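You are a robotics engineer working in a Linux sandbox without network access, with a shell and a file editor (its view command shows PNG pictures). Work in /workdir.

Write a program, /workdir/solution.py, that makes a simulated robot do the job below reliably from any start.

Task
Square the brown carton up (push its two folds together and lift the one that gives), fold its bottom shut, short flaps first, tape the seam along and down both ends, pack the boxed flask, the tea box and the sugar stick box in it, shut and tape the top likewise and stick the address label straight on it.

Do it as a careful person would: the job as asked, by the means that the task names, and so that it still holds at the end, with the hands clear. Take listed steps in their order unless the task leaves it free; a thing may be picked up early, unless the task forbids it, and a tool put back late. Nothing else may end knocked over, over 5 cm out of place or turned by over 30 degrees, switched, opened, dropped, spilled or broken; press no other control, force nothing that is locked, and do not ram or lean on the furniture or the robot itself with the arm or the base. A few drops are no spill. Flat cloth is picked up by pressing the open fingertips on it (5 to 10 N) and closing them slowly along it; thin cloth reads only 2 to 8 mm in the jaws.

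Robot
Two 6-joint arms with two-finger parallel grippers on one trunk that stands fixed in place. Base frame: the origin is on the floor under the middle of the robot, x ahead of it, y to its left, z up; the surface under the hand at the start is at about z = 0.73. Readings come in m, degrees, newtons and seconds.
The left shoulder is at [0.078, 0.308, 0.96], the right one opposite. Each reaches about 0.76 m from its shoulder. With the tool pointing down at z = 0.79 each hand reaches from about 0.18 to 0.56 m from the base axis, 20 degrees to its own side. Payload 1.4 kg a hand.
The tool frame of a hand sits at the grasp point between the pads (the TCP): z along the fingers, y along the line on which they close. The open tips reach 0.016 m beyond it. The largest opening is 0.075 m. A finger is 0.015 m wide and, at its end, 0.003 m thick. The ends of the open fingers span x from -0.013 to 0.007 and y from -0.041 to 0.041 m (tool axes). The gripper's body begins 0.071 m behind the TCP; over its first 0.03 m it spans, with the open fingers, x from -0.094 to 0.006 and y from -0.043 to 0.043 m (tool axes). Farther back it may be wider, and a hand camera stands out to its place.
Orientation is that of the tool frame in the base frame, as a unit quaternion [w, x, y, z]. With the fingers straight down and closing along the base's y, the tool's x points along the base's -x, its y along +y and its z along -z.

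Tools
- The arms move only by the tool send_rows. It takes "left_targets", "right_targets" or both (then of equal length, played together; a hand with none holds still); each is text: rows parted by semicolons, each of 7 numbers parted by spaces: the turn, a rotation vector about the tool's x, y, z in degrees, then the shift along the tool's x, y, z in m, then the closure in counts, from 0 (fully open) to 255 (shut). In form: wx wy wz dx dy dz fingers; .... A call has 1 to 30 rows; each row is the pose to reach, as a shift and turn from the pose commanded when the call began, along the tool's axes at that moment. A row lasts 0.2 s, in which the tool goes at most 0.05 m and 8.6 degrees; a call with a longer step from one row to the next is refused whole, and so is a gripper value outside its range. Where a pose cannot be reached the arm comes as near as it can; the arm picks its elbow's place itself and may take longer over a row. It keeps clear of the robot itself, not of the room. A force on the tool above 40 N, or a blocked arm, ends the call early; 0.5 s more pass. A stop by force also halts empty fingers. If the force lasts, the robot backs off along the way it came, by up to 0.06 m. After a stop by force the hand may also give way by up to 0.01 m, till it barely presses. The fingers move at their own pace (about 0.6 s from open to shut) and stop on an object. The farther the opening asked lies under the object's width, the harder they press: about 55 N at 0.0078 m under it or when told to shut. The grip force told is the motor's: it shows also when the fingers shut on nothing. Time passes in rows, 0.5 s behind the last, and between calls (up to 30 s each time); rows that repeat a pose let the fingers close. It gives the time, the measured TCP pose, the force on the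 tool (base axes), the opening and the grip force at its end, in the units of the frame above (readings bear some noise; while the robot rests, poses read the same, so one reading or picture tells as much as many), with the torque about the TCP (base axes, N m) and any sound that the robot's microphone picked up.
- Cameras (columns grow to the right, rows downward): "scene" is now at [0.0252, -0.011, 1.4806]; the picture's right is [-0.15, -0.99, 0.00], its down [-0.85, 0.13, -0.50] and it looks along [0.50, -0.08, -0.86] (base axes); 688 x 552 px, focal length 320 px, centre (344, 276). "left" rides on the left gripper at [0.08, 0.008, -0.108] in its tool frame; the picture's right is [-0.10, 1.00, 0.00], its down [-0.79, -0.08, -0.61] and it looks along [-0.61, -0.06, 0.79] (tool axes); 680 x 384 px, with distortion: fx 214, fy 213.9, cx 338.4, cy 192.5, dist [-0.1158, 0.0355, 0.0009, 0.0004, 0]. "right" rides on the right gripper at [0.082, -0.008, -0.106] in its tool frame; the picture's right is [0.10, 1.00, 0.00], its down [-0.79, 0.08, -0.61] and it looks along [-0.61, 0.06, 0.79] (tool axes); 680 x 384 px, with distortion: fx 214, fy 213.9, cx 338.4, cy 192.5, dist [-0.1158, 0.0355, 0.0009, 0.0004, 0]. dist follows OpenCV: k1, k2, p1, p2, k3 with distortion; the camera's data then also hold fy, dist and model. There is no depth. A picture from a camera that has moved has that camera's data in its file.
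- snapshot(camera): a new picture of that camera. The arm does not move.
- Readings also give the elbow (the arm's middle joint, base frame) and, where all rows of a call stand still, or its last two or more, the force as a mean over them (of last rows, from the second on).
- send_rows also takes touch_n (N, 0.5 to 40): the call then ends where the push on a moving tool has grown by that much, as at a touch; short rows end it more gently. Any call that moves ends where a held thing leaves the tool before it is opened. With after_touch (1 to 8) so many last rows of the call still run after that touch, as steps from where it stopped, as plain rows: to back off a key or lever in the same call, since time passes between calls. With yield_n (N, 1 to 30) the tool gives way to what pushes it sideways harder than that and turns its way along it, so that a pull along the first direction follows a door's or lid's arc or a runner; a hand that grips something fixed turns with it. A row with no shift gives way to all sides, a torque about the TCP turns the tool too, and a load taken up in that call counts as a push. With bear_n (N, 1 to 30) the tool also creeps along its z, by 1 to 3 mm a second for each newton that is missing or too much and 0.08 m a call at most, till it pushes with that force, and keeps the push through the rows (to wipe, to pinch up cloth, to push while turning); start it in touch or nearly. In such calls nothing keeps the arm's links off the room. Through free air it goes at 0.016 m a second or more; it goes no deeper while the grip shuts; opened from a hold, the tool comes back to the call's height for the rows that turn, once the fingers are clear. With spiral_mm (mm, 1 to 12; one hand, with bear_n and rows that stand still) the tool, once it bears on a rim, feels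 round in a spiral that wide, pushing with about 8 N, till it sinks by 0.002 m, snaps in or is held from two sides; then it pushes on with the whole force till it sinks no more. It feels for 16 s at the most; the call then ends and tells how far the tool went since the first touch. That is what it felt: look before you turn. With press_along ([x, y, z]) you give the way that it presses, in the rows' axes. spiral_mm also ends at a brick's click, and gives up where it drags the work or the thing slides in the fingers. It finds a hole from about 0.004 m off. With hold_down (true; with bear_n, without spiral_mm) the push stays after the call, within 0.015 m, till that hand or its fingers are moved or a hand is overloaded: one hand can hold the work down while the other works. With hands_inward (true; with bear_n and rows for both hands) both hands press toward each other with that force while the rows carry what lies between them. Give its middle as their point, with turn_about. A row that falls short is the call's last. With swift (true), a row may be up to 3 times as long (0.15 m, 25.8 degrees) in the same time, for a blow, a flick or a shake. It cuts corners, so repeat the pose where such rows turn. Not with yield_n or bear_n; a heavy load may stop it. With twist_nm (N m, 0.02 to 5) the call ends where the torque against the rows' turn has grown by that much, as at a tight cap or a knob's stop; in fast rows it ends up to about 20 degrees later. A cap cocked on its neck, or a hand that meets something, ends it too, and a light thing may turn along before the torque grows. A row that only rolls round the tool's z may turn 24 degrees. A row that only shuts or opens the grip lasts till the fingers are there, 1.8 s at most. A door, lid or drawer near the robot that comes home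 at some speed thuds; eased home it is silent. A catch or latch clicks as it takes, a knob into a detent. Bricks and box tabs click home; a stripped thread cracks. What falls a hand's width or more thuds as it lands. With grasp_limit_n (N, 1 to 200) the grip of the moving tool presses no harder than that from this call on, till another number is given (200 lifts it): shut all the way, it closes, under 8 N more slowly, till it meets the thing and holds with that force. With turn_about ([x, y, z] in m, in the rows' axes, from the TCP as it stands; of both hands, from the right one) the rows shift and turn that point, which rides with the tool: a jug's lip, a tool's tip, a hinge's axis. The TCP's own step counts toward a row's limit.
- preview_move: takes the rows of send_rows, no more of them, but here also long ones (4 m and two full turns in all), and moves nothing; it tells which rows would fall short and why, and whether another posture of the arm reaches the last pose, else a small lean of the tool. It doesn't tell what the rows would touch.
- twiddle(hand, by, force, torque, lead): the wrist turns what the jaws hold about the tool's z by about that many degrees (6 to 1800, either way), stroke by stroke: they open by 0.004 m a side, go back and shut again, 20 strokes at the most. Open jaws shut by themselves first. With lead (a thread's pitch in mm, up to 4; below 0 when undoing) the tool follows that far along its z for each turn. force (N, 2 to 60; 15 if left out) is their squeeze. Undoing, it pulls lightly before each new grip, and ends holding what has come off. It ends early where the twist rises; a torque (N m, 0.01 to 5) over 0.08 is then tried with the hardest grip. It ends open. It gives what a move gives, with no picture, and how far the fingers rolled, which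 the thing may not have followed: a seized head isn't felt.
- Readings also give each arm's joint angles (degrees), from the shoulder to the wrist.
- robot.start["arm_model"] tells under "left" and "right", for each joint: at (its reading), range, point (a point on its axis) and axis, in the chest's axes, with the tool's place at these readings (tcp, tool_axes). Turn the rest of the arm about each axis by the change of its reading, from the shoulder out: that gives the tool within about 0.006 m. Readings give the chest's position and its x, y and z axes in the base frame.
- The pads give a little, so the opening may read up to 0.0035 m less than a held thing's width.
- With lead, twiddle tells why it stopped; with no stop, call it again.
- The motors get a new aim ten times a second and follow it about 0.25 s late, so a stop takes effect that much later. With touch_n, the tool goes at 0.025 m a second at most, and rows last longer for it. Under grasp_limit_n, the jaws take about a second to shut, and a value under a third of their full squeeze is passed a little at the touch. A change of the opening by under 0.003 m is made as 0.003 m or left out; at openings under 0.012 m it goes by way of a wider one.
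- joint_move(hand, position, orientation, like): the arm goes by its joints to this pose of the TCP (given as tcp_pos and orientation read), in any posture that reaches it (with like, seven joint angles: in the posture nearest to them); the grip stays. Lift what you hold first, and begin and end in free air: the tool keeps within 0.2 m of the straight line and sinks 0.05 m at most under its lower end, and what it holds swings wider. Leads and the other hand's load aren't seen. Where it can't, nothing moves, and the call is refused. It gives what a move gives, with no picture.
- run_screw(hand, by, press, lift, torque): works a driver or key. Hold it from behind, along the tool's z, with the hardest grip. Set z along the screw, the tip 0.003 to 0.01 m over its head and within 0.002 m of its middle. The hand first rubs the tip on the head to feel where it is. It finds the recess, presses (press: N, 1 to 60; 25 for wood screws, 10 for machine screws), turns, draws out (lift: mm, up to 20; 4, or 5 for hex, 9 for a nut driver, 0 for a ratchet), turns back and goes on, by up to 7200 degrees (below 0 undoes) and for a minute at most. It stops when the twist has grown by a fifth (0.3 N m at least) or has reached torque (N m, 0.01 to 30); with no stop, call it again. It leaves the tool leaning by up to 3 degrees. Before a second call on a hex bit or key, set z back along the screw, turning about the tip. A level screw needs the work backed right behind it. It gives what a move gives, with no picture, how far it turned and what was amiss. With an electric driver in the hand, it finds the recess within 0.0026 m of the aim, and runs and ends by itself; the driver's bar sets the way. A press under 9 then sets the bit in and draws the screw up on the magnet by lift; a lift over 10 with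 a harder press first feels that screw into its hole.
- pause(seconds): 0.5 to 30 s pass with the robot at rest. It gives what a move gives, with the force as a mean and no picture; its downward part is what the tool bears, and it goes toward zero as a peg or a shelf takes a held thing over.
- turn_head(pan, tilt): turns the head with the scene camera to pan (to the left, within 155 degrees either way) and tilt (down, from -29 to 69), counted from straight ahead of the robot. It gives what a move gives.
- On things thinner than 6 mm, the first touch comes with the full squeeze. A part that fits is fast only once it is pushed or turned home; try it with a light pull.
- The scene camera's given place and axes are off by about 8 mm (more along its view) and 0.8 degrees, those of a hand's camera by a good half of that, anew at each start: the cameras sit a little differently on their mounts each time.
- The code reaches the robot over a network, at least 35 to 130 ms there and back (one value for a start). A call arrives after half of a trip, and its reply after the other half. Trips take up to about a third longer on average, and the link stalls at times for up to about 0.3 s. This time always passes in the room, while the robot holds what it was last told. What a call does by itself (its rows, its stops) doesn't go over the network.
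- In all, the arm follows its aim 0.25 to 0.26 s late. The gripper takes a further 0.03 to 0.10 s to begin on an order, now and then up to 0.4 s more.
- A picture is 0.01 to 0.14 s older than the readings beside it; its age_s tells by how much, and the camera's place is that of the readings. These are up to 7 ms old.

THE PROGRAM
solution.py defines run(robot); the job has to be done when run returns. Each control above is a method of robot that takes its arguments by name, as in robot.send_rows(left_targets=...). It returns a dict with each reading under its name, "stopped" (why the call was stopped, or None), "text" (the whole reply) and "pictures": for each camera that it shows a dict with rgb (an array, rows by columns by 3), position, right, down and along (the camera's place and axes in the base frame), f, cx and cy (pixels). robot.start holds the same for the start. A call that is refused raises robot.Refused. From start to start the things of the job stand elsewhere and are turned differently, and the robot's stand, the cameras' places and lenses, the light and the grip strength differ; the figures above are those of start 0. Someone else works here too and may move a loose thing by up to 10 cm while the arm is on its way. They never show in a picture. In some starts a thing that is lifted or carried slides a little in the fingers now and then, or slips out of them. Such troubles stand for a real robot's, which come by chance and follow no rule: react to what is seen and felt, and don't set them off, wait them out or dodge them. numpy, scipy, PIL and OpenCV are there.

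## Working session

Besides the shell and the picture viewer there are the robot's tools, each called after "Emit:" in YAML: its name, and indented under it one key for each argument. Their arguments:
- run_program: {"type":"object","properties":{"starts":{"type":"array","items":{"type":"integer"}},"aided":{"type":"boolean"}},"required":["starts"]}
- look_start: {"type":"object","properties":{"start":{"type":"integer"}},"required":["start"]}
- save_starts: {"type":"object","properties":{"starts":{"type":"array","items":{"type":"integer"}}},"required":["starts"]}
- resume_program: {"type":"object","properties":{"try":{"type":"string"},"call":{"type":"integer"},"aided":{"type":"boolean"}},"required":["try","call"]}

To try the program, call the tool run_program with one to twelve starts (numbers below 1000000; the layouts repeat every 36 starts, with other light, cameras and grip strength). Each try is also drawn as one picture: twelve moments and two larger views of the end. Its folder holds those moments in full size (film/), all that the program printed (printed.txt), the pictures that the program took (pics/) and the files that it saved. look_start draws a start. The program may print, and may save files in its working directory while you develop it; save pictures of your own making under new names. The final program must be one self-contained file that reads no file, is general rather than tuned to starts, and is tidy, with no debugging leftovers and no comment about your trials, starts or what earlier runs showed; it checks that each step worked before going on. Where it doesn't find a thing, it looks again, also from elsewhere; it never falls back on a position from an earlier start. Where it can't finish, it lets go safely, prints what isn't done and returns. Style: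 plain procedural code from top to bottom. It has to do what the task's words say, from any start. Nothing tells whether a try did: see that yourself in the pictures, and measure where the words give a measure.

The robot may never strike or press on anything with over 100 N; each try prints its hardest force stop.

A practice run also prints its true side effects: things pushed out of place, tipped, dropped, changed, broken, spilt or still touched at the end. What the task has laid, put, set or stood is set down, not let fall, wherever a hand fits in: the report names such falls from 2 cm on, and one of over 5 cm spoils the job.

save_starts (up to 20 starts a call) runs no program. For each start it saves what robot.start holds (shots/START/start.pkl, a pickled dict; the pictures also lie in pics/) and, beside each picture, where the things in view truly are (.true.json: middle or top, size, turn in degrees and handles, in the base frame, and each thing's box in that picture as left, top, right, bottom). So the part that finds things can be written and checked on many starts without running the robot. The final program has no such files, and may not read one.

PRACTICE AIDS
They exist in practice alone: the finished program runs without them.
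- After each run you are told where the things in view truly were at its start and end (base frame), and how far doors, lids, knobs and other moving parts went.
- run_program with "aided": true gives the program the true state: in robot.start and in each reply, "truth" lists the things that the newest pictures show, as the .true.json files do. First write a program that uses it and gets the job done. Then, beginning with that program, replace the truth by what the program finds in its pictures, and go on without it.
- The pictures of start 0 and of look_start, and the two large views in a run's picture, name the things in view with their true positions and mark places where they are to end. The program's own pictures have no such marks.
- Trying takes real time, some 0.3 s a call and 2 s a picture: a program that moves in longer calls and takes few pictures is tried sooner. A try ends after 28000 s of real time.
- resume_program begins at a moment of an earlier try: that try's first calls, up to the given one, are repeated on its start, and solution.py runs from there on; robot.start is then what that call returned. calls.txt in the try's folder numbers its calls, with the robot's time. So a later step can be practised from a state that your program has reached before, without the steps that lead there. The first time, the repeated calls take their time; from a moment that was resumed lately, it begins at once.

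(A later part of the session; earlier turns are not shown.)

Emit:
run_program:
  starts: [211,212,213,214,215,216,217,218,219,220,221,222]

```text
start 211: the program ran to its end; ended at 901 s after 493 calls; force stops 0; side effects: none; picture: runs/151_start211/film.png
truly, at the start (base frame, m): boxed flask middle [0.33, 0.092, 0.757], turned -86.0 degrees; brown carton inside top [0.411, -0.19, 0.818], turned -90.0 degrees; tea box middle [0.498, 0.159, 0.751], turned -161.0 degrees; sugar stick box middle [0.429, 0.009, 0.747], turned 86.0 degrees; address label middle [0.638, 0.005, 0.805], turned -93.0 degrees; brown carton left bottom flap middle [0.366, -0.155, 0.739], turned to 0.0 degrees (shut 90.0, open 0.0); brown carton front bottom flap middle [0.362, -0.19, 0.732], turned to 0.0 degrees (shut 90.0, open 0.0); brown carton left wall middle [0.456, -0.154, 0.739], turned to 2.0 degrees (shut 90.0, open 0.0); brown carton back bottom flap middle [0.363, -0.36, 0.742], turned to 0.0 degrees (shut 90.0, open 0.0); brown carton left top flap middle [0.545, -0.154, 0.739], turned to 0.0 degrees (shut 90.0, open 0.0); brown carton back wall middle [0.456, -0.359, 0.742], turned to 178.0 degrees (shut 90.0, open 0.0); brown carton front top flap middle [0.55, -0.189, 0.732], turned to 0.0 degrees (shut 90.0, open 0.0); label feeder middle [0.664, 0.004, 0.767], turned -93.0 degrees; brown carton back top flap middle [0.55, -0.359, 0.742], turned to 0.0 degrees (shut 90.0, open 0.0)
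truly, at the end (base frame, m): brown carton middle [0.416, -0.294, 0.782], turned 165.0 degrees; sugar stick box middle [0.48, -0.278, 0.755], turned 165.0 degrees; address label middle [0.45, -0.161, 0.835], turned -105.0 degrees; brown carton front top flap middle [0.427, -0.252, 0.833], turned to 90.2 degrees (shut 90.0, open 0.0); red tape gun middle [0.512, -0.651, 0.759], turned 16.0 degrees; brown carton right top flap middle [0.361, -0.189, 0.829], turned to 89.9 degrees (shut 90.0, open 0.0)
truly, parts that move: brown carton left bottom flap turns from 90 (shut) to 0 (open) degrees: 0 at the start, 0 to 114.5 on the way, 89.8 at the end; brown carton front bottom flap turns from 90 (shut) to 0 (open) degrees: 0 at the start, -1.5 to 90.3 on the way, 90 at the end; brown carton left wall turns from 90 (shut) to 0 (open) degrees: 2 at the start, 2 to 101.8 on the way, 88.9 at the end; brown carton back bottom flap turns from 90 (shut) to 0 (open) degrees: 0 at the start, -6.7 to 90.3 on the way, 90 at the end; brown carton left top flap turns from 90 (shut) to 0 (open) degrees: 0 at the start, -3.5 to 115.1 on the way, 89.9 at the end; brown carton back wall turns from 90 (shut) to 0 (open) degrees: 178 at the start, 78.2 to 178 on the way, 91.1 at the end; brown carton front top flap turns from 90 (shut) to 0 (open) degrees: 0 at the start, -3.9 to 90.3 on the way, 90.2 at the end; brown carton back top flap turns from 90 (shut) to 0 (open) degrees: 0 at the start, -0.8 to 90.3 on the way, 90.2 at the end
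The carton is packed, taped and labelled.

start 212: the program ran to its end; ended at 932 s after 499 calls; force stops 0; side effects: none; picture: runs/151_start212/film.png
truly, at the start (base frame, m): brown carton middle [0.488, -0.265, 0.732], turned -90.0 degrees; boxed flask middle [0.385, 0.025, 0.757], turned 85.0 degrees; brown carton inside top [0.443, -0.265, 0.818], turned -90.0 degrees; tea box middle [0.492, 0.088, 0.751], turned -139.0 degrees; sugar stick box middle [0.509, -0.048, 0.747], turned -119.0 degrees; address label middle [0.613, 0.01, 0.805], turned -90.0 degrees; brown carton left bottom flap middle [0.398, -0.23, 0.739], turned to 0.0 degrees (shut 90.0, open 0.0); brown carton front bottom flap middle [0.394, -0.265, 0.732], turned to 0.0 degrees (shut 90.0, open 0.0); brown carton left wall middle [0.488, -0.23, 0.739], turned to 2.0 degrees (shut 90.0, open 0.0); brown carton back bottom flap middle [0.394, -0.435, 0.742], turned to 0.0 degrees (shut 90.0, open 0.0); brown carton back wall middle [0.488, -0.435, 0.742], turned to 178.0 degrees (shut 90.0, open 0.0); brown carton left top flap middle [0.578, -0.23, 0.739], turned to 0.0 degrees (shut 90.0, open 0.0); brown carton front top flap middle [0.582, -0.265, 0.732], turned to 0.0 degrees (shut 90.0, open 0.0); brown carton back top flap middle [0.582, -0.435, 0.742], turned to 0.0 degrees (shut 90.0, open 0.0)
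truly, at the end (base frame, m): brown carton middle [0.418, -0.32, 0.782], turned 156.0 degrees; boxed flask middle [0.503, -0.2, 0.764], turned 156.0 degrees; sugar stick box middle [0.481, -0.313, 0.755], turned 159.0 degrees; address label middle [0.476, -0.202, 0.835], turned -115.0 degrees; brown carton front top flap middle [0.436, -0.281, 0.833], turned to 90.2 degrees (shut 90.0, open 0.0); brown carton right top flap middle [0.381, -0.207, 0.829], turned to 89.9 degrees (shut 90.0, open 0.0)
truly, parts that move: brown carton left bottom flap turns from 90 (shut) to 0 (open) degrees: 0 at the start, 0 to 124.9 on the way, 89.7 at the end; brown carton front bottom flap turns from 90 (shut) to 0 (open) degrees: 0 at the start, -0.6 to 90.3 on the way, 90 at the end; brown carton left wall turns from 90 (shut) to 0 (open) degrees: 2 at the start, 2 to 135 on the way, 89 at the end; brown carton back bottom flap turns from 90 (shut) to 0 (open) degrees: 0 at the start, -7.3 to 90.3 on the way, 90 at the end; brown carton back wall turns from 90 (shut) to 0 (open) degrees: 178 at the start, 45 to 178 on the way, 91 at the end; brown carton left top flap turns from 90 (shut) to 0 (open) degrees: 0 at the start, -2.2 to 115.2 on the way, 89.9 at the end; brown carton front top flap turns from 90 (shut) to 0 (open) degrees: 0 at the start, -3 to 90.3 on the way, 90.2 at the end; brown carton back top flap turns from 90 (shut) to 0 (open) degrees: 0 at the start, -0.9 to 90.3 on the way, 90.2 at the end
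The carton is packed, taped and labelled.

start 213: the program ran to its end; ended at 929 s after 512 calls; force stops 0; side effects: none; picture: runs/151_start213/film.png
truly, at the start (base frame, m): boxed flask middle [0.376, 0.158, 0.757], turned 92.0 degrees; brown carton inside top [0.484, -0.236, 0.818], turned -116.0 degrees; tea box middle [0.467, 0.101, 0.751], turned 78.0 degrees; sugar stick box middle [0.455, -0.036, 0.747], turned 178.0 degrees; address label middle [0.606, 0.037, 0.805], turned -124.0 degrees; brown carton back bottom flap middle [0.364, -0.366, 0.742], turned to 0.0 degrees (shut 90.0, open 0.0); brown carton front bottom flap middle [0.44, -0.214, 0.732], turned to 0.0 degrees (shut 90.0, open 0.0); brown carton right bottom flap middle [0.352, -0.399, 0.735], turned to -0.0 degrees (shut 90.0, open 0.0); brown carton left bottom flap middle [0.459, -0.184, 0.739], turned to 0.0 degrees (shut 90.0, open 0.0); brown carton back wall middle [0.449, -0.408, 0.742], turned to 178.0 degrees (shut 90.0, open 0.0); brown carton left wall middle [0.539, -0.224, 0.739], turned to 2.0 degrees (shut 90.0, open 0.0); brown carton back top flap middle [0.533, -0.449, 0.742], turned to 0.0 degrees (shut 90.0, open 0.0); brown carton left top flap middle [0.62, -0.263, 0.739], turned to 0.0 degrees (shut 90.0, open 0.0)
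truly, at the end (base frame, m): brown carton middle [0.426, -0.202, 0.782], turned 150.0 degrees; brown carton inside top [0.469, -0.127, 0.738], turned 150.0 degrees; sugar stick box middle [0.489, -0.202, 0.755], turned 155.0 degrees; address label middle [0.49, -0.092, 0.835], turned -120.0 degrees; red tape gun middle [0.535, -0.63, 0.759], turned 24.0 degrees
truly, parts that move: brown carton back bottom flap turns from 90 (shut) to 0 (open) degrees: 0 at the start, -7.9 to 90.3 on the way, 90 at the end; brown carton front bottom flap turns from 90 (shut) to 0 (open) degrees: 0 at the start, -1.5 to 90.3 on the way, 90 at the end; brown carton right bottom flap turns from 90 (shut) to 0 (open) degrees: -0 at the start, -0.1 to 126.3 on the way, 89.7 at the end; brown carton left bottom flap turns from 90 (shut) to 0 (open) degrees: 0 at the start, 0 to 121.5 on the way, 89.7 at the end; brown carton back wall turns from 90 (shut) to 0 (open) degrees: 178 at the start, 75 to 178 on the way, 90.9 at the end; brown carton left wall turns from 90 (shut) to 0 (open) degrees: 2 at the start, 2 to 105 on the way, 89.1 at the end; brown carton back top flap turns from 90 (shut) to 0 (open) degrees: 0 at the start, -1.3 to 90.3 on the way, 90.2 at the end; brown carton left top flap turns from 90 (shut) to 0 (open) degrees: 0 at the start, -2.7 to 112.5 on the way, 90 at the end
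The carton is packed, taped and labelled.

start 214: the program ran to its end; ended at 888 s after 477 calls; force stops 0; side effects: sugar stick box was let fall 2 cm into its place; picture: runs/151_start214/film.png
truly, at the start (base frame, m): brown carton middle [0.431, -0.13, 0.732], turned -77.0 degrees; boxed flask middle [0.324, 0.112, 0.757], turned -89.0 degrees; brown carton inside top [0.387, -0.14, 0.818], turned -77.0 degrees; tea box middle [0.4, 0.264, 0.751], turned 8.0 degrees; sugar stick box middle [0.473, 0.141, 0.747], turned 59.0 degrees; address label middle [0.61, 0.165, 0.805], turned -109.0 degrees; brown carton left bottom flap middle [0.335, -0.116, 0.739], turned to 0.0 degrees (shut 90.0, open 0.0); brown carton front bottom flap middle [0.339, -0.151, 0.732], turned to 0.0 degrees (shut 90.0, open 0.0); brown carton left wall middle [0.423, -0.096, 0.739], turned to 2.0 degrees (shut 90.0, open 0.0); brown carton back bottom flap middle [0.377, -0.316, 0.742], turned to 0.0 degrees (shut 90.0, open 0.0); brown carton left top flap middle [0.511, -0.076, 0.739], turned to 0.0 degrees (shut 90.0, open 0.0); brown carton back wall middle [0.468, -0.296, 0.742], turned to 178.0 degrees (shut 90.0, open 0.0); brown carton front top flap middle [0.522, -0.11, 0.732], turned to 0.0 degrees (shut 90.0, open 0.0); brown carton back top flap middle [0.56, -0.275, 0.742], turned to 0.0 degrees (shut 90.0, open 0.0); label feeder middle [0.634, 0.157, 0.767], turned -109.0 degrees
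truly, at the end (base frame, m): brown carton middle [0.429, -0.253, 0.782], turned 150.0 degrees; sugar stick box middle [0.494, -0.255, 0.755], turned 150.0 degrees; address label middle [0.499, -0.141, 0.835], turned -120.0 degrees
truly, parts that move: brown carton left bottom flap turns from 90 (shut) to 0 (open) degrees: 0 at the start, 0 to 117.8 on the way, 89.8 at the end; brown carton front bottom flap turns from 90 (shut) to 0 (open) degrees: 0 at the start, -1.5 to 90.3 on the way, 90 at the end; brown carton left wall turns from 90 (shut) to 0 (open) degrees: 2 at the start, 2 to 135 on the way, 87.7 at the end; brown carton back bottom flap turns from 90 (shut) to 0 (open) degrees: 0 at the start, -8.7 to 90.3 on the way, 90 at the end; brown carton left top flap turns from 90 (shut) to 0 (open) degrees: 0 at the start, -4 to 115.2 on the way, 89.9 at the end; brown carton back wall turns from 90 (shut) to 0 (open) degrees: 178 at the start, 45 to 178 on the way, 92.3 at the end; brown carton front top flap turns from 90 (shut) to 0 (open) degrees: 0 at the start, -1.6 to 90.3 on the way, 90.2 at the end; brown carton back top flap turns from 90 (shut) to 0 (open) degrees: 0 at the start, -1.7 to 90.3 on the way, 90.2 at the end
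The carton is packed, taped and labelled.

start 215: the program ran to its end; ended at 1266 s after 707 calls; force stops 0; side effects: none; picture: runs/151_start215/film.png
truly, at the start (base frame, m): boxed flask middle [0.349, 0.121, 0.757], turned 89.0 degrees; brown carton inside top [0.523, -0.202, 0.818], turned -118.0 degrees; tea box middle [0.559, 0.186, 0.751], turned -91.0 degrees; sugar stick box middle [0.504, 0.013, 0.747], turned -12.0 degrees; address label middle [0.645, 0.08, 0.805], turned -90.0 degrees; brown carton back bottom flap middle [0.4, -0.329, 0.742], turned to 0.0 degrees (shut 90.0, open 0.0); brown carton front bottom flap middle [0.48, -0.179, 0.732], turned to 0.0 degrees (shut 90.0, open 0.0); brown carton left bottom flap middle [0.5, -0.15, 0.739], turned to 0.0 degrees (shut 90.0, open 0.0); brown carton right bottom flap middle [0.387, -0.362, 0.735], turned to -0.0 degrees (shut 90.0, open 0.0); brown carton back wall middle [0.483, -0.373, 0.742], turned to 178.0 degrees (shut 90.0, open 0.0); brown carton left wall middle [0.579, -0.192, 0.739], turned to 2.0 degrees (shut 90.0, open 0.0)
truly, at the end (base frame, m): brown carton middle [0.465, -0.265, 0.782], turned 168.0 degrees; sugar stick box middle [0.522, -0.243, 0.755], turned -11.0 degrees; address label middle [0.491, -0.134, 0.835], turned -101.0 degrees
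truly, parts that move: brown carton back bottom flap turns from 90 (shut) to 0 (open) degrees: 0 at the start, -6.8 to 90.3 on the way, 90 at the end; brown carton front bottom flap turns from 90 (shut) to 0 (open) degrees: 0 at the start, -0.9 to 90.3 on the way, 90 at the end; brown carton left bottom flap turns from 90 (shut) to 0 (open) degrees: 0 at the start, -0.3 to 115.2 on the way, 89.8 at the end; brown carton right bottom flap turns from 90 (shut) to 0 (open) degrees: -0 at the start, -1.4 to 127.4 on the way, 89.7 at the end; brown carton back wall turns from 90 (shut) to 0 (open) degrees: 178 at the start, 45 to 178 on the way, 92.3 at the end; brown carton left wall turns from 90 (shut) to 0 (open) degrees: 2 at the start, 2 to 135 on the way, 87.7 at the end; brown carton left top flap turns from 90 (shut) to 0 (open) degrees: 0 at the start, -3.5 to 109.5 on the way, 90 at the end; brown carton front top flap turns from 90 (shut) to 0 (open) degrees: 0 at the start, -2.3 to 90.3 on the way, 90.2 at the end
Trying to square the carton: the tea doesn't get down to the table.
Trying to square the carton: the tea doesn't get down to the table.
Trying to square the carton: the fingers aren't at the folds.
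Trying to shut and tape the top: the tape has a gap.
Starting the strip: stopped in row 7 (right hand): the held thing left the tool; the commanded pose is now the measured one.
The carton is packed, taped and labelled.

start 216: the program ran to its end; ended at 928 s after 500 calls; force stops 0; side effects: none; picture: runs/151_start216/film.png
truly, at the start (base frame, m): brown carton middle [0.453, -0.221, 0.732], turned -90.0 degrees; boxed flask middle [0.328, 0.045, 0.757], turned -90.0 degrees; brown carton inside top [0.408, -0.221, 0.818], turned -90.0 degrees; tea box middle [0.43, 0.172, 0.751], turned 1.0 degrees; sugar stick box middle [0.448, -0.028, 0.747], turned 0.0 degrees; address label middle [0.563, 0.06, 0.805], turned -90.0 degrees; brown carton left bottom flap middle [0.363, -0.186, 0.739], turned to 0.0 degrees (shut 90.0, open 0.0); brown carton front bottom flap middle [0.359, -0.221, 0.732], turned to 0.0 degrees (shut 90.0, open 0.0); brown carton left wall middle [0.453, -0.186, 0.739], turned to 2.0 degrees (shut 90.0, open 0.0); brown carton back bottom flap middle [0.361, -0.391, 0.742], turned to 0.0 degrees (shut 90.0, open 0.0); brown carton left top flap middle [0.543, -0.185, 0.739], turned to 0.0 degrees (shut 90.0, open 0.0); brown carton front top flap middle [0.547, -0.22, 0.732], turned to 0.0 degrees (shut 90.0, open 0.0); brown carton back wall middle [0.454, -0.391, 0.742], turned to 178.0 degrees (shut 90.0, open 0.0); brown carton back top flap middle [0.548, -0.39, 0.742], turned to 0.0 degrees (shut 90.0, open 0.0)
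truly, at the end (base frame, m): brown carton middle [0.424, -0.276, 0.782], turned 161.0 degrees; sugar stick box middle [0.488, -0.262, 0.755], turned -14.0 degrees; address label middle [0.46, -0.151, 0.835], turned -109.0 degrees; red tape gun middle [0.494, -0.648, 0.759], turned 11.0 degrees; brown carton front top flap middle [0.438, -0.235, 0.833], turned to 90.2 degrees (shut 90.0, open 0.0)
truly, parts that move: brown carton left bottom flap turns from 90 (shut) to 0 (open) degrees: 0 at the start, 0 to 119.3 on the way, 89.7 at the end; brown carton front bottom flap turns from 90 (shut) to 0 (open) degrees: 0 at the start, -1.5 to 90.3 on the way, 90 at the end; brown carton left wall turns from 90 (shut) to 0 (open) degrees: 2 at the start, 2 to 102.6 on the way, 89 at the end; brown carton back bottom flap turns from 90 (shut) to 0 (open) degrees: 0 at the start, -6.4 to 90.3 on the way, 90 at the end; brown carton left top flap turns from 90 (shut) to 0 (open) degrees: 0 at the start, -4.4 to 110.7 on the way, 90 at the end; brown carton front top flap turns from 90 (shut) to 0 (open) degrees: 0 at the start, -3.5 to 90.3 on the way, 90.2 at the end; brown carton back wall turns from 90 (shut) to 0 (open) degrees: 178 at the start, 77.4 to 178 on the way, 91 at the end; brown carton back top flap turns from 90 (shut) to 0 (open) degrees: 0 at the start, -1.6 to 90.3 on the way, 90.2 at the end
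The carton is packed, taped and labelled.

start 217: the program ran to its end; ended at 1015 s after 530 calls; force stops 0; side effects: none; picture: runs/151_start217/film.png
truly, at the start (base frame, m): boxed flask middle [0.322, 0.136, 0.757], turned -105.0 degrees; brown carton inside top [0.478, -0.108, 0.818], turned -110.0 degrees; tea box middle [0.488, 0.178, 0.751], turned 106.0 degrees; sugar stick box middle [0.444, 0.075, 0.747], turned 2.0 degrees; address label middle [0.582, 0.186, 0.805], turned -95.0 degrees; brown carton back bottom flap middle [0.374, -0.251, 0.742], turned to 0.0 degrees (shut 90.0, open 0.0); brown carton front bottom flap middle [0.432, -0.091, 0.732], turned to 0.0 degrees (shut 90.0, open 0.0); brown carton left bottom flap middle [0.448, -0.06, 0.739], turned to 0.0 degrees (shut 90.0, open 0.0); brown carton right bottom flap middle [0.366, -0.286, 0.735], turned to -0.0 degrees (shut 90.0, open 0.0); brown carton back wall middle [0.462, -0.283, 0.742], turned to 178.0 degrees (shut 90.0, open 0.0); brown carton left wall middle [0.532, -0.09, 0.739], turned to 2.0 degrees (shut 90.0, open 0.0); brown carton back top flap middle [0.551, -0.315, 0.742], turned to 0.0 degrees (shut 90.0, open 0.0); brown carton left top flap middle [0.617, -0.121, 0.739], turned to 0.0 degrees (shut 90.0, open 0.0)
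truly, at the end (base frame, m): brown carton middle [0.461, -0.23, 0.782], turned 152.0 degrees; brown carton inside top [0.501, -0.154, 0.738], turned 152.0 degrees; sugar stick box middle [0.523, -0.228, 0.755], turned -28.0 degrees; address label middle [0.52, -0.108, 0.835], turned -117.0 degrees
truly, parts that move: brown carton back bottom flap turns from 90 (shut) to 0 (open) degrees: 0 at the start, -7 to 90.3 on the way, 90 at the end; brown carton front bottom flap turns from 90 (shut) to 0 (open) degrees: 0 at the start, -10.6 to 90.3 on the way, 90 at the end; brown carton left bottom flap turns from 90 (shut) to 0 (open) degrees: 0 at the start, -0.4 to 102.9 on the way, 89.8 at the end; brown carton right bottom flap turns from 90 (shut) to 0 (open) degrees: -0 at the start, -1.1 to 136.8 on the way, 89.7 at the end; brown carton back wall turns from 90 (shut) to 0 (open) degrees: 178 at the start, 77.1 to 178 on the way, 92.3 at the end; brown carton left wall turns from 90 (shut) to 0 (open) degrees: 2 at the start, 2 to 102.9 on the way, 87.7 at the end; brown carton back top flap turns from 90 (shut) to 0 (open) degrees: 0 at the start, -1.5 to 90.3 on the way, 90.2 at the end; brown carton left top flap turns from 90 (shut) to 0 (open) degrees: 0 at the start, -4.7 to 115.1 on the way, 90 at the end
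Starting the strip: stopped in row 5 (right hand): the held thing left the tool; the commanded pose is now the measured one.
The carton is packed, taped and labelled.

start 218: the program ran to its end; ended at 922 s after 517 calls; force stops 0; side effects: none; picture: runs/151_start218/film.png
truly, at the start (base frame, m): boxed flask middle [0.399, 0.099, 0.757], turned 90.0 degrees; brown carton inside top [0.493, -0.215, 0.818], turned -90.0 degrees; tea box middle [0.518, 0.171, 0.751], turned 33.0 degrees; sugar stick box middle [0.548, -0.028, 0.747], turned 0.0 degrees; address label middle [0.663, 0.06, 0.805], turned -90.0 degrees; brown carton front bottom flap middle [0.444, -0.215, 0.732], turned to 0.0 degrees (shut 90.0, open 0.0); brown carton left bottom flap middle [0.448, -0.18, 0.739], turned to 0.0 degrees (shut 90.0, open 0.0); brown carton back bottom flap middle [0.444, -0.385, 0.742], turned to 0.0 degrees (shut 90.0, open 0.0); brown carton left wall middle [0.538, -0.18, 0.739], turned to 2.0 degrees (shut 90.0, open 0.0); brown carton back wall middle [0.538, -0.385, 0.742], turned to 178.0 degrees (shut 90.0, open 0.0); brown carton left top flap middle [0.628, -0.18, 0.739], turned to 0.0 degrees (shut 90.0, open 0.0); brown carton back top flap middle [0.632, -0.385, 0.742], turned to 0.0 degrees (shut 90.0, open 0.0)
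truly, at the end (base frame, m): brown carton middle [0.418, -0.254, 0.782], turned 146.0 degrees; boxed flask middle [0.51, -0.142, 0.764], turned 145.0 degrees; brown carton inside top [0.467, -0.182, 0.738], turned 146.0 degrees; sugar stick box middle [0.47, -0.253, 0.755], turned -34.0 degrees; address label middle [0.483, -0.14, 0.835], turned -124.0 degrees
truly, parts that move: brown carton front bottom flap turns from 90 (shut) to 0 (open) degrees: 0 at the start, -1.5 to 90.3 on the way, 90 at the end; brown carton left bottom flap turns from 90 (shut) to 0 (open) degrees: 0 at the start, -0.3 to 138.4 on the way, 89.8 at the end; brown carton back bottom flap turns from 90 (shut) to 0 (open) degrees: 0 at the start, -7.9 to 90.3 on the way, 90 at the end; brown carton left wall turns from 90 (shut) to 0 (open) degrees: 2 at the start, 2 to 105.5 on the way, 88 at the end; brown carton back wall turns from 90 (shut) to 0 (open) degrees: 178 at the start, 74.5 to 178 on the way, 92 at the end; brown carton left top flap turns from 90 (shut) to 0 (open) degrees: 0 at the start, -3.3 to 115.3 on the way, 89.9 at the end; brown carton back top flap turns from 90 (shut) to 0 (open) degrees: 0 at the start, -2.3 to 90.3 on the way, 90.2 at the end; brown carton front top flap turns from 90 (shut) to 0 (open) degrees: 0 at the start, -4.1 to 90.3 on the way, 90.2 at the end
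The carton is packed, taped and labelled.

start 219: the program ran to its end; ended at 885 s after 485 calls; force stops 0; side effects: none; picture: runs/151_start219/film.png
truly, at the start (base frame, m): brown carton middle [0.428, -0.198, 0.732], turned -96.0 degrees; boxed flask middle [0.322, 0.074, 0.757], turned -85.0 degrees; brown carton inside top [0.384, -0.193, 0.818], turned -96.0 degrees; tea box middle [0.37, 0.254, 0.751], turned 131.0 degrees; sugar stick box middle [0.48, 0.046, 0.747], turned 77.0 degrees; address label middle [0.587, 0.097, 0.805], turned -98.0 degrees; brown carton left bottom flap middle [0.342, -0.153, 0.739], turned to 0.0 degrees (shut 90.0, open 0.0); brown carton front bottom flap middle [0.335, -0.187, 0.732], turned to 0.0 degrees (shut 90.0, open 0.0); brown carton left wall middle [0.432, -0.163, 0.739], turned to 2.0 degrees (shut 90.0, open 0.0); brown carton back bottom flap middle [0.316, -0.356, 0.742], turned to 0.0 degrees (shut 90.0, open 0.0); brown carton left top flap middle [0.521, -0.173, 0.739], turned to 0.0 degrees (shut 90.0, open 0.0); brown carton front top flap middle [0.521, -0.208, 0.732], turned to 0.0 degrees (shut 90.0, open 0.0); brown carton back wall middle [0.409, -0.367, 0.742], turned to 178.0 degrees (shut 90.0, open 0.0); brown carton back top flap middle [0.503, -0.377, 0.742], turned to 0.0 degrees (shut 90.0, open 0.0)
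truly, at the end (base frame, m): brown carton middle [0.442, -0.252, 0.782], turned 149.0 degrees; sugar stick box middle [0.507, -0.252, 0.755], turned 149.0 degrees; address label middle [0.512, -0.144, 0.835], turned -121.0 degrees; red tape gun middle [0.496, -0.598, 0.759], turned -1.0 degrees
truly, parts that move: brown carton left bottom flap turns from 90 (shut) to 0 (open) degrees: 0 at the start, 0 to 120.9 on the way, 89.8 at the end; brown carton front bottom flap turns from 90 (shut) to 0 (open) degrees: 0 at the start, -0.7 to 90.3 on the way, 90 at the end; brown carton left wall turns from 90 (shut) to 0 (open) degrees: 2 at the start, 2 to 104.7 on the way, 91.3 at the end; brown carton back bottom flap turns from 90 (shut) to 0 (open) degrees: 0 at the start, -8.1 to 90.3 on the way, 90 at the end; brown carton left top flap turns from 90 (shut) to 0 (open) degrees: 0 at the start, -4.3 to 115.1 on the way, 90 at the end; brown carton front top flap turns from 90 (shut) to 0 (open) degrees: 0 at the start, -2.6 to 90.3 on the way, 90.2 at the end; brown carton back wall turns from 90 (shut) to 0 (open) degrees: 178 at the start, 75.3 to 178 on the way, 88.7 at the end; brown carton back top flap turns from 90 (shut) to 0 (open) degrees: 0 at the start, -1.7 to 90.3 on the way, 90.2 at the end
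The carton is packed, taped and labelled.

start 220: the program ran to its end; ended at 879 s after 486 calls; force stops 0; side effects: none; picture: runs/151_start220/film.png
truly, at the start (base frame, m): boxed flask middle [0.274, 0.046, 0.757], turned -90.0 degrees; brown carton inside top [0.403, -0.241, 0.818], turned -108.0 degrees; tea box middle [0.39, 0.109, 0.751], turned 17.0 degrees; sugar stick box middle [0.439, -0.071, 0.747], turned -12.0 degrees; address label middle [0.536, 0.096, 0.805], turned -121.0 degrees; brown carton back bottom flap middle [0.302, -0.387, 0.742], turned to 0.0 degrees (shut 90.0, open 0.0); brown carton front bottom flap middle [0.356, -0.226, 0.732], turned to 0.0 degrees (shut 90.0, open 0.0); brown carton left bottom flap middle [0.371, -0.193, 0.739], turned to 0.0 degrees (shut 90.0, open 0.0); brown carton back wall middle [0.391, -0.416, 0.742], turned to 178.0 degrees (shut 90.0, open 0.0); brown carton right bottom flap middle [0.295, -0.421, 0.735], turned to -0.0 degrees (shut 90.0, open 0.0); brown carton left wall middle [0.456, -0.222, 0.739], turned to 2.0 degrees (shut 90.0, open 0.0); brown carton back top flap middle [0.48, -0.446, 0.742], turned to 0.0 degrees (shut 90.0, open 0.0); brown carton front top flap middle [0.534, -0.285, 0.732], turned to 0.0 degrees (shut 90.0, open 0.0); brown carton left top flap middle [0.541, -0.25, 0.739], turned to 0.0 degrees (shut 90.0, open 0.0)
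truly, at the end (base frame, m): brown carton middle [0.448, -0.224, 0.782], turned 154.0 degrees; brown carton inside top [0.486, -0.146, 0.738], turned 154.0 degrees; sugar stick box middle [0.514, -0.219, 0.755], turned -25.0 degrees; address label middle [0.499, -0.102, 0.835], turned -116.0 degrees
truly, parts that move: brown carton back bottom flap turns from 90 (shut) to 0 (open) degrees: 0 at the start, -7.8 to 90.3 on the way, 90 at the end; brown carton front bottom flap turns from 90 (shut) to 0 (open) degrees: 0 at the start, -1.6 to 90.3 on the way, 90 at the end; brown carton left bottom flap turns from 90 (shut) to 0 (open) degrees: 0 at the start, -0.2 to 127.3 on the way, 89.8 at the end; brown carton back wall turns from 90 (shut) to 0 (open) degrees: 178 at the start, 76.4 to 178 on the way, 92.3 at the end; brown carton right bottom flap turns from 90 (shut) to 0 (open) degrees: -0 at the start, -0.5 to 125.1 on the way, 89.7 at the end; brown carton left wall turns from 90 (shut) to 0 (open) degrees: 2 at the start, 2 to 103.6 on the way, 87.7 at the end; brown carton back top flap turns from 90 (shut) to 0 (open) degrees: 0 at the start, -2.1 to 90.3 on the way, 90.3 at the end; brown carton front top flap turns from 90 (shut) to 0 (open) degrees: 0 at the start, -3.5 to 90.3 on the way, 90.2 at the end
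The carton is packed, taped and labelled.

start 221: the program ran to its end; ended at 986 s after 521 calls; force stops 0; side effects: none; picture: runs/151_start221/film.png
truly, at the start (base frame, m): boxed flask middle [0.371, 0.077, 0.757], turned -84.0 degrees; brown carton inside top [0.427, -0.161, 0.818], turned -96.0 degrees; tea box middle [0.565, 0.171, 0.751], turned -99.0 degrees; sugar stick box middle [0.512, 0.023, 0.747], turned -8.0 degrees; address label middle [0.649, 0.028, 0.805], turned -103.0 degrees; brown carton front bottom flap middle [0.378, -0.156, 0.732], turned to 0.0 degrees (shut 90.0, open 0.0); brown carton left bottom flap middle [0.386, -0.121, 0.739], turned to 0.0 degrees (shut 90.0, open 0.0); brown carton back bottom flap middle [0.361, -0.325, 0.742], turned to 0.0 degrees (shut 90.0, open 0.0); brown carton left wall middle [0.475, -0.131, 0.739], turned to 2.0 degrees (shut 90.0, open 0.0); brown carton back wall middle [0.454, -0.335, 0.742], turned to 178.0 degrees (shut 90.0, open 0.0); brown carton front top flap middle [0.565, -0.175, 0.732], turned to 0.0 degrees (shut 90.0, open 0.0); brown carton left top flap middle [0.564, -0.14, 0.739], turned to 0.0 degrees (shut 90.0, open 0.0); brown carton back top flap middle [0.547, -0.344, 0.742], turned to 0.0 degrees (shut 90.0, open 0.0); label feeder middle [0.674, 0.022, 0.767], turned -103.0 degrees
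truly, at the end (base frame, m): brown carton middle [0.402, -0.253, 0.782], turned 147.0 degrees; brown carton inside top [0.449, -0.18, 0.738], turned 147.0 degrees; sugar stick box middle [0.46, -0.251, 0.755], turned -31.0 degrees; address label middle [0.47, -0.138, 0.835], turned -122.0 degrees; brown carton front top flap middle [0.425, -0.216, 0.833], turned to 90.2 degrees (shut 90.0, open 0.0)
truly, parts that move: brown carton front bottom flap turns from 90 (shut) to 0 (open) degrees: 0 at the start, 0 to 90.3 on the way, 90 at the end; brown carton left bottom flap turns from 90 (shut) to 0 (open) degrees: 0 at the start, -0.5 to 128.4 on the way, 89.8 at the end; brown carton back bottom flap turns from 90 (shut) to 0 (open) degrees: 0 at the start, -7.1 to 90.3 on the way, 90 at the end; brown carton left wall turns from 90 (shut) to 0 (open) degrees: 2 at the start, 2 to 106.8 on the way, 87.7 at the end; brown carton back wall turns from 90 (shut) to 0 (open) degrees: 178 at the start, 73.2 to 178 on the way, 92.3 at the end; brown carton front top flap turns from 90 (shut) to 0 (open) degrees: 0 at the start, -2 to 90.3 on the way, 90.2 at the end; brown carton left top flap turns from 90 (shut) to 0 (open) degrees: 0 at the start, -3.7 to 115.1 on the way, 90 at the end; brown carton back top flap turns from 90 (shut) to 0 (open) degrees: 0 at the start, -1.9 to 90.3 on the way, 90.2 at the end
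The carton is packed, taped and labelled.

start 222: the program ran to its end; ended at 929 s after 492 calls; force stops 0; side effects: sugar stick box was let fall 2 cm into its place; picture: runs/151_start222/film.png
truly, at the start (base frame, m): brown carton middle [0.516, -0.155, 0.732], turned -93.0 degrees; boxed flask middle [0.447, 0.199, 0.757], turned -94.0 degrees; brown carton inside top [0.472, -0.153, 0.818], turned -93.0 degrees; tea box middle [0.618, 0.25, 0.751], turned -66.0 degrees; sugar stick box middle [0.577, 0.067, 0.747], turned -2.0 degrees; address label middle [0.692, 0.1, 0.805], turned -84.0 degrees; brown carton front bottom flap middle [0.422, -0.15, 0.732], turned to 0.0 degrees (shut 90.0, open 0.0); brown carton left bottom flap middle [0.428, -0.116, 0.739], turned to 0.0 degrees (shut 90.0, open 0.0); brown carton back bottom flap middle [0.414, -0.32, 0.742], turned to 0.0 degrees (shut 90.0, open 0.0); brown carton left wall middle [0.518, -0.12, 0.739], turned to 2.0 degrees (shut 90.0, open 0.0); brown carton back wall middle [0.507, -0.325, 0.742], turned to 178.0 degrees (shut 90.0, open 0.0); brown carton left top flap middle [0.608, -0.125, 0.739], turned to 0.0 degrees (shut 90.0, open 0.0); brown carton front top flap middle [0.61, -0.16, 0.732], turned to 0.0 degrees (shut 90.0, open 0.0); brown carton back top flap middle [0.601, -0.33, 0.742], turned to 0.0 degrees (shut 90.0, open 0.0)
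truly, at the end (base frame, m): brown carton middle [0.409, -0.236, 0.782], turned 152.0 degrees; brown carton inside top [0.45, -0.159, 0.738], turned 152.0 degrees; sugar stick box middle [0.472, -0.231, 0.755], turned -29.0 degrees; address label middle [0.471, -0.12, 0.836], turned -120.0 degrees
truly, parts that move: brown carton front bottom flap turns from 90 (shut) to 0 (open) degrees: 0 at the start, -3.4 to 90.3 on the way, 90 at the end; brown carton left bottom flap turns from 90 (shut) to 0 (open) degrees: 0 at the start, 0 to 117.8 on the way, 89.8 at the end; brown carton back bottom flap turns from 90 (shut) to 0 (open) degrees: 0 at the start, -7.6 to 90.3 on the way, 90 at the end; brown carton left wall turns from 90 (shut) to 0 (open) degrees: 2 at the start, 2 to 106.2 on the way, 87.7 at the end; brown carton back wall turns from 90 (shut) to 0 (open) degrees: 178 at the start, 73.8 to 178 on the way, 92.3 at the end; brown carton left top flap turns from 90 (shut) to 0 (open) degrees: 0 at the start, -4.2 to 112.8 on the way, 89.9 at the end; brown carton front top flap turns from 90 (shut) to 0 (open) degrees: 0 at the start, -2.1 to 90.3 on the way, 90.2 at the end; brown carton back top flap turns from 90 (shut) to 0 (open) degrees: 0 at the start, -1.4 to 90.3 on the way, 90.2 at the end
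The carton is packed, taped and labelled.
```

```bash
cd /workdir; md5sum solution.py; cat dev/ends.py dev/tapes.py dev/gunback.py; python3 dev/ends.py 151; python3 dev/tapes.py 151; python3 dev/gunback.py 151; ls -t v | head -5
```

```text
a7d4914335851072b8d56dfded8ccfae  solution.py
#!/usr/bin/env python3
"""ends.py RUN -> v/ends.png: zoomed last scene picture of each try"""
import sys, glob, json, numpy as np, cv2
run = sys.argv[1]
tiles = []
for d in sorted(glob.glob(f"/workdir/runs/{run}_start*"), key=lambda s: int(s.split("start")[1])):
    f = sorted(glob.glob(d + "/pics/*_scene.png"))[-1]
    j = json.load(open(f[:-4] + ".json"))
    im = cv2.imread(f)
    p = np.array([0.44, -0.18, 0.80]) - j["position"]
    u = j["cx"] + j["f"] * (p @ j["right"]) / (p @ j["along"]); v = j["cy"] + j["f"] * (p @ j["down"]) / (p @ j["along"])
    c = cv2.getRectSubPix(im, (150, 150), (float(u), float(v)))
    c = cv2.resize(c, None, fx=3, fy=3, interpolation=cv2.INTER_CUBIC)
    cv2.putText(c, d.split("start")[1], (5, 25), 0, 0.8, (0, 255, 255), 2)
    tiles.append(c)
while len(tiles) % 4: tiles.append(np.zeros_like(tiles[0]))
cv2.imwrite("/workdir/v/ends.png", np.vstack([np.hstack(tiles[i:i + 4]) for i in range(0, len(tiles), 4)]))
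#!/usr/bin/env python3
"""tapes.py RUN -> v/tapes_K.png: per try the bottom tape (scene), bottom far wall, top far wall (right camera), packed carton"""
import sys, glob, json, numpy as np, cv2, os
run = sys.argv[1]
def crop(f, half=85):
    j = json.load(open(f[:-4] + ".json")); im = cv2.imread(f)
    p = np.array([0.43, -0.2, 0.83]) - j["position"]
    u = j["cx"] + j["f"] * (p @ j["right"]) / (p @ j["along"]); v = j["cy"] + j["f"] * (p @ j["down"]) / (p @ j["along"])
    return cv2.resize(cv2.getRectSubPix(im, (2 * half, 2 * half), (float(u), float(v))), (250, 250), interpolation=cv2.INTER_CUBIC)
rows = []
for d in sorted(glob.glob(f"/workdir/runs/{run}_start*"), key=lambda s: int(s.split("start")[1])):
    num = lambda f: int(os.path.basename(f).split("_")[0])
    scenes = sorted(glob.glob(d + "/pics/*_scene.png"), key=num)
    far = [f for f in sorted(glob.glob(d + "/pics/*_right.png"), key=num) if num(f) > 100 and json.load(open(f[:-4] + ".json"))["along"][2] > -0.3 and json.load(open(f[:-4] + ".json"))["position"][0] > 0.47 and json.load(open(f[:-4] + ".json"))["position"][1] > -0.5]
    print(d[-3:], [num(f) for f in far])
    lefts = [f for f in sorted(glob.glob(d + "/pics/*_left.png"), key=num) if num(f) > 200]
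    if not far: continue
    bottom = [f for f in far if num(f) < num(lefts[0])][-1]; top = far[-1]
    tiles = [crop([f for f in scenes if num(f) < num(bottom)][-1])]
    for f in (bottom, top):
        im = cv2.imread(f)[::-1, ::-1][184:, :400].astype(float)
        tiles.append(cv2.resize(np.clip(im * 1.9, 0, 255).astype(np.uint8), (230, 250)))
    after = [f for f in scenes if num(f) > num(lefts[-1]) and num(f) < num(top)]
    tiles.append(crop(after[min(4, len(after) - 1)]))
    c = np.hstack(tiles); cv2.putText(c, d.split("start")[1], (5, 25), 0, 0.8, (0, 255, 255), 2); rows.append(c)
while len(rows) % 2: rows.append(np.zeros_like(rows[0]))
cv2.imwrite("/workdir/v/tapes.png", np.vstack([np.hstack(rows[i:i + 2]) for i in range(0, len(rows), 2)]))
#!/usr/bin/env python3
"""gunback.py RUN: how far the gun's red parts (hub, handle) lie from where they lay; -> v/gunback.png"""
import sys, glob, json, cv2, os, numpy as np
def top(f):
    j=json.load(open(f[:-4]+".json")); im=cv2.imread(f)
    xs,ys=np.meshgrid(np.arange(0.8,0.2,-0.002),np.arange(-0.35,-0.85,-0.002),indexing="ij")
    p=np.dstack([xs,ys,np.full_like(xs,0.775)])-j["position"]; d=p@j["along"]
    return cv2.remap(im,(j["cx"]+j["f"]*(p@j["right"])/d).astype("f4"),(j["cy"]+j["f"]*(p@j["down"])/d).astype("f4"),cv2.INTER_CUBIC)
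def red(im):
    l=np.log(im.astype(float)+1); m=((l[...,2]-l[...,1]>0.75)&(im[...,2]>50)).astype(np.uint8)
    pts=np.argwhere(cv2.morphologyEx(m,cv2.MORPH_OPEN,np.ones((4,4))))*2.0
    v=np.linalg.svd(pts-pts.mean(0),full_matrices=False)[2][0]
    return pts.mean(0),np.degrees(np.arctan2(v[1],v[0]))
rows=[]
for d in sorted(glob.glob(f"/workdir/runs/{sys.argv[1]}_start*"), key=lambda s:int(s.split("start")[1])):
    fs=sorted(glob.glob(d+"/pics/*_scene.png"),key=lambda f:int(os.path.basename(f).split("_")[0]))
    fs=[f for f in fs if int(os.path.basename(f).split("_")[0])>0]
    a,b=top(fs[1]),top(fs[-1]); (pa,ya),(pb,yb)=red(a),red(b)
    print(d[-3:],"gun off by %.0f mm, %.0f deg"%(np.linalg.norm(pa-pb),(yb-ya+90)%180-90))
    c=np.hstack([a,b]); cv2.putText(c,d.split("start")[1],(5,25),0,0.8,(0,255,255),2); rows.append(c)
while len(rows)%4: rows.append(np.zeros_like(rows[0]))
cv2.imwrite("/workdir/v/gunback.png",np.vstack([np.hstack(rows[i:i+4]) for i in range(0,len(rows),4)]))
211 [261, 467]
212 [274, 476]
213 [288, 490]
214 [261, 462]
215 [383, 587, 595, 679]
216 [273, 474]
217 [279, 513]
218 [271, 489]
219 [272, 471]
220 [268, 469]
221 [295, 499]
222 [269, 469]
211 gun off by 9 mm, 2 deg
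212 gun off by 5 mm, -0 deg
213 gun off by 4 mm, 1 deg
214 gun off by 3 mm, 0 deg
215 gun off by 9 mm, 0 deg
216 gun off by 3 mm, 1 deg
217 gun off by 3 mm, 0 deg
218 gun off by 3 mm, -0 deg
219 gun off by 2 mm, 0 deg
220 gun off by 5 mm, 0 deg
221 gun off by 4 mm, -0 deg
222 gun off by 25 mm, 0 deg
gunback.png
tapes.png
ends.png
a.png
low.png
```

```bash
cd /workdir && md5sum solution.py && wc -l solution.py && ls v | head -30
```

```text
a7d4914335851072b8d56dfded8ccfae  solution.py
2528 solution.py
a.png
b.png
b187.png
b189.png
c.png
ends.png
gunback.png
guns.png
h0.png
h19.png
h27.png
h3.png
h9.png
lf.png
low.png
out.png
starts0.png
starts1.png
starts2.png
tapes.png
top0.png
top1.png
```

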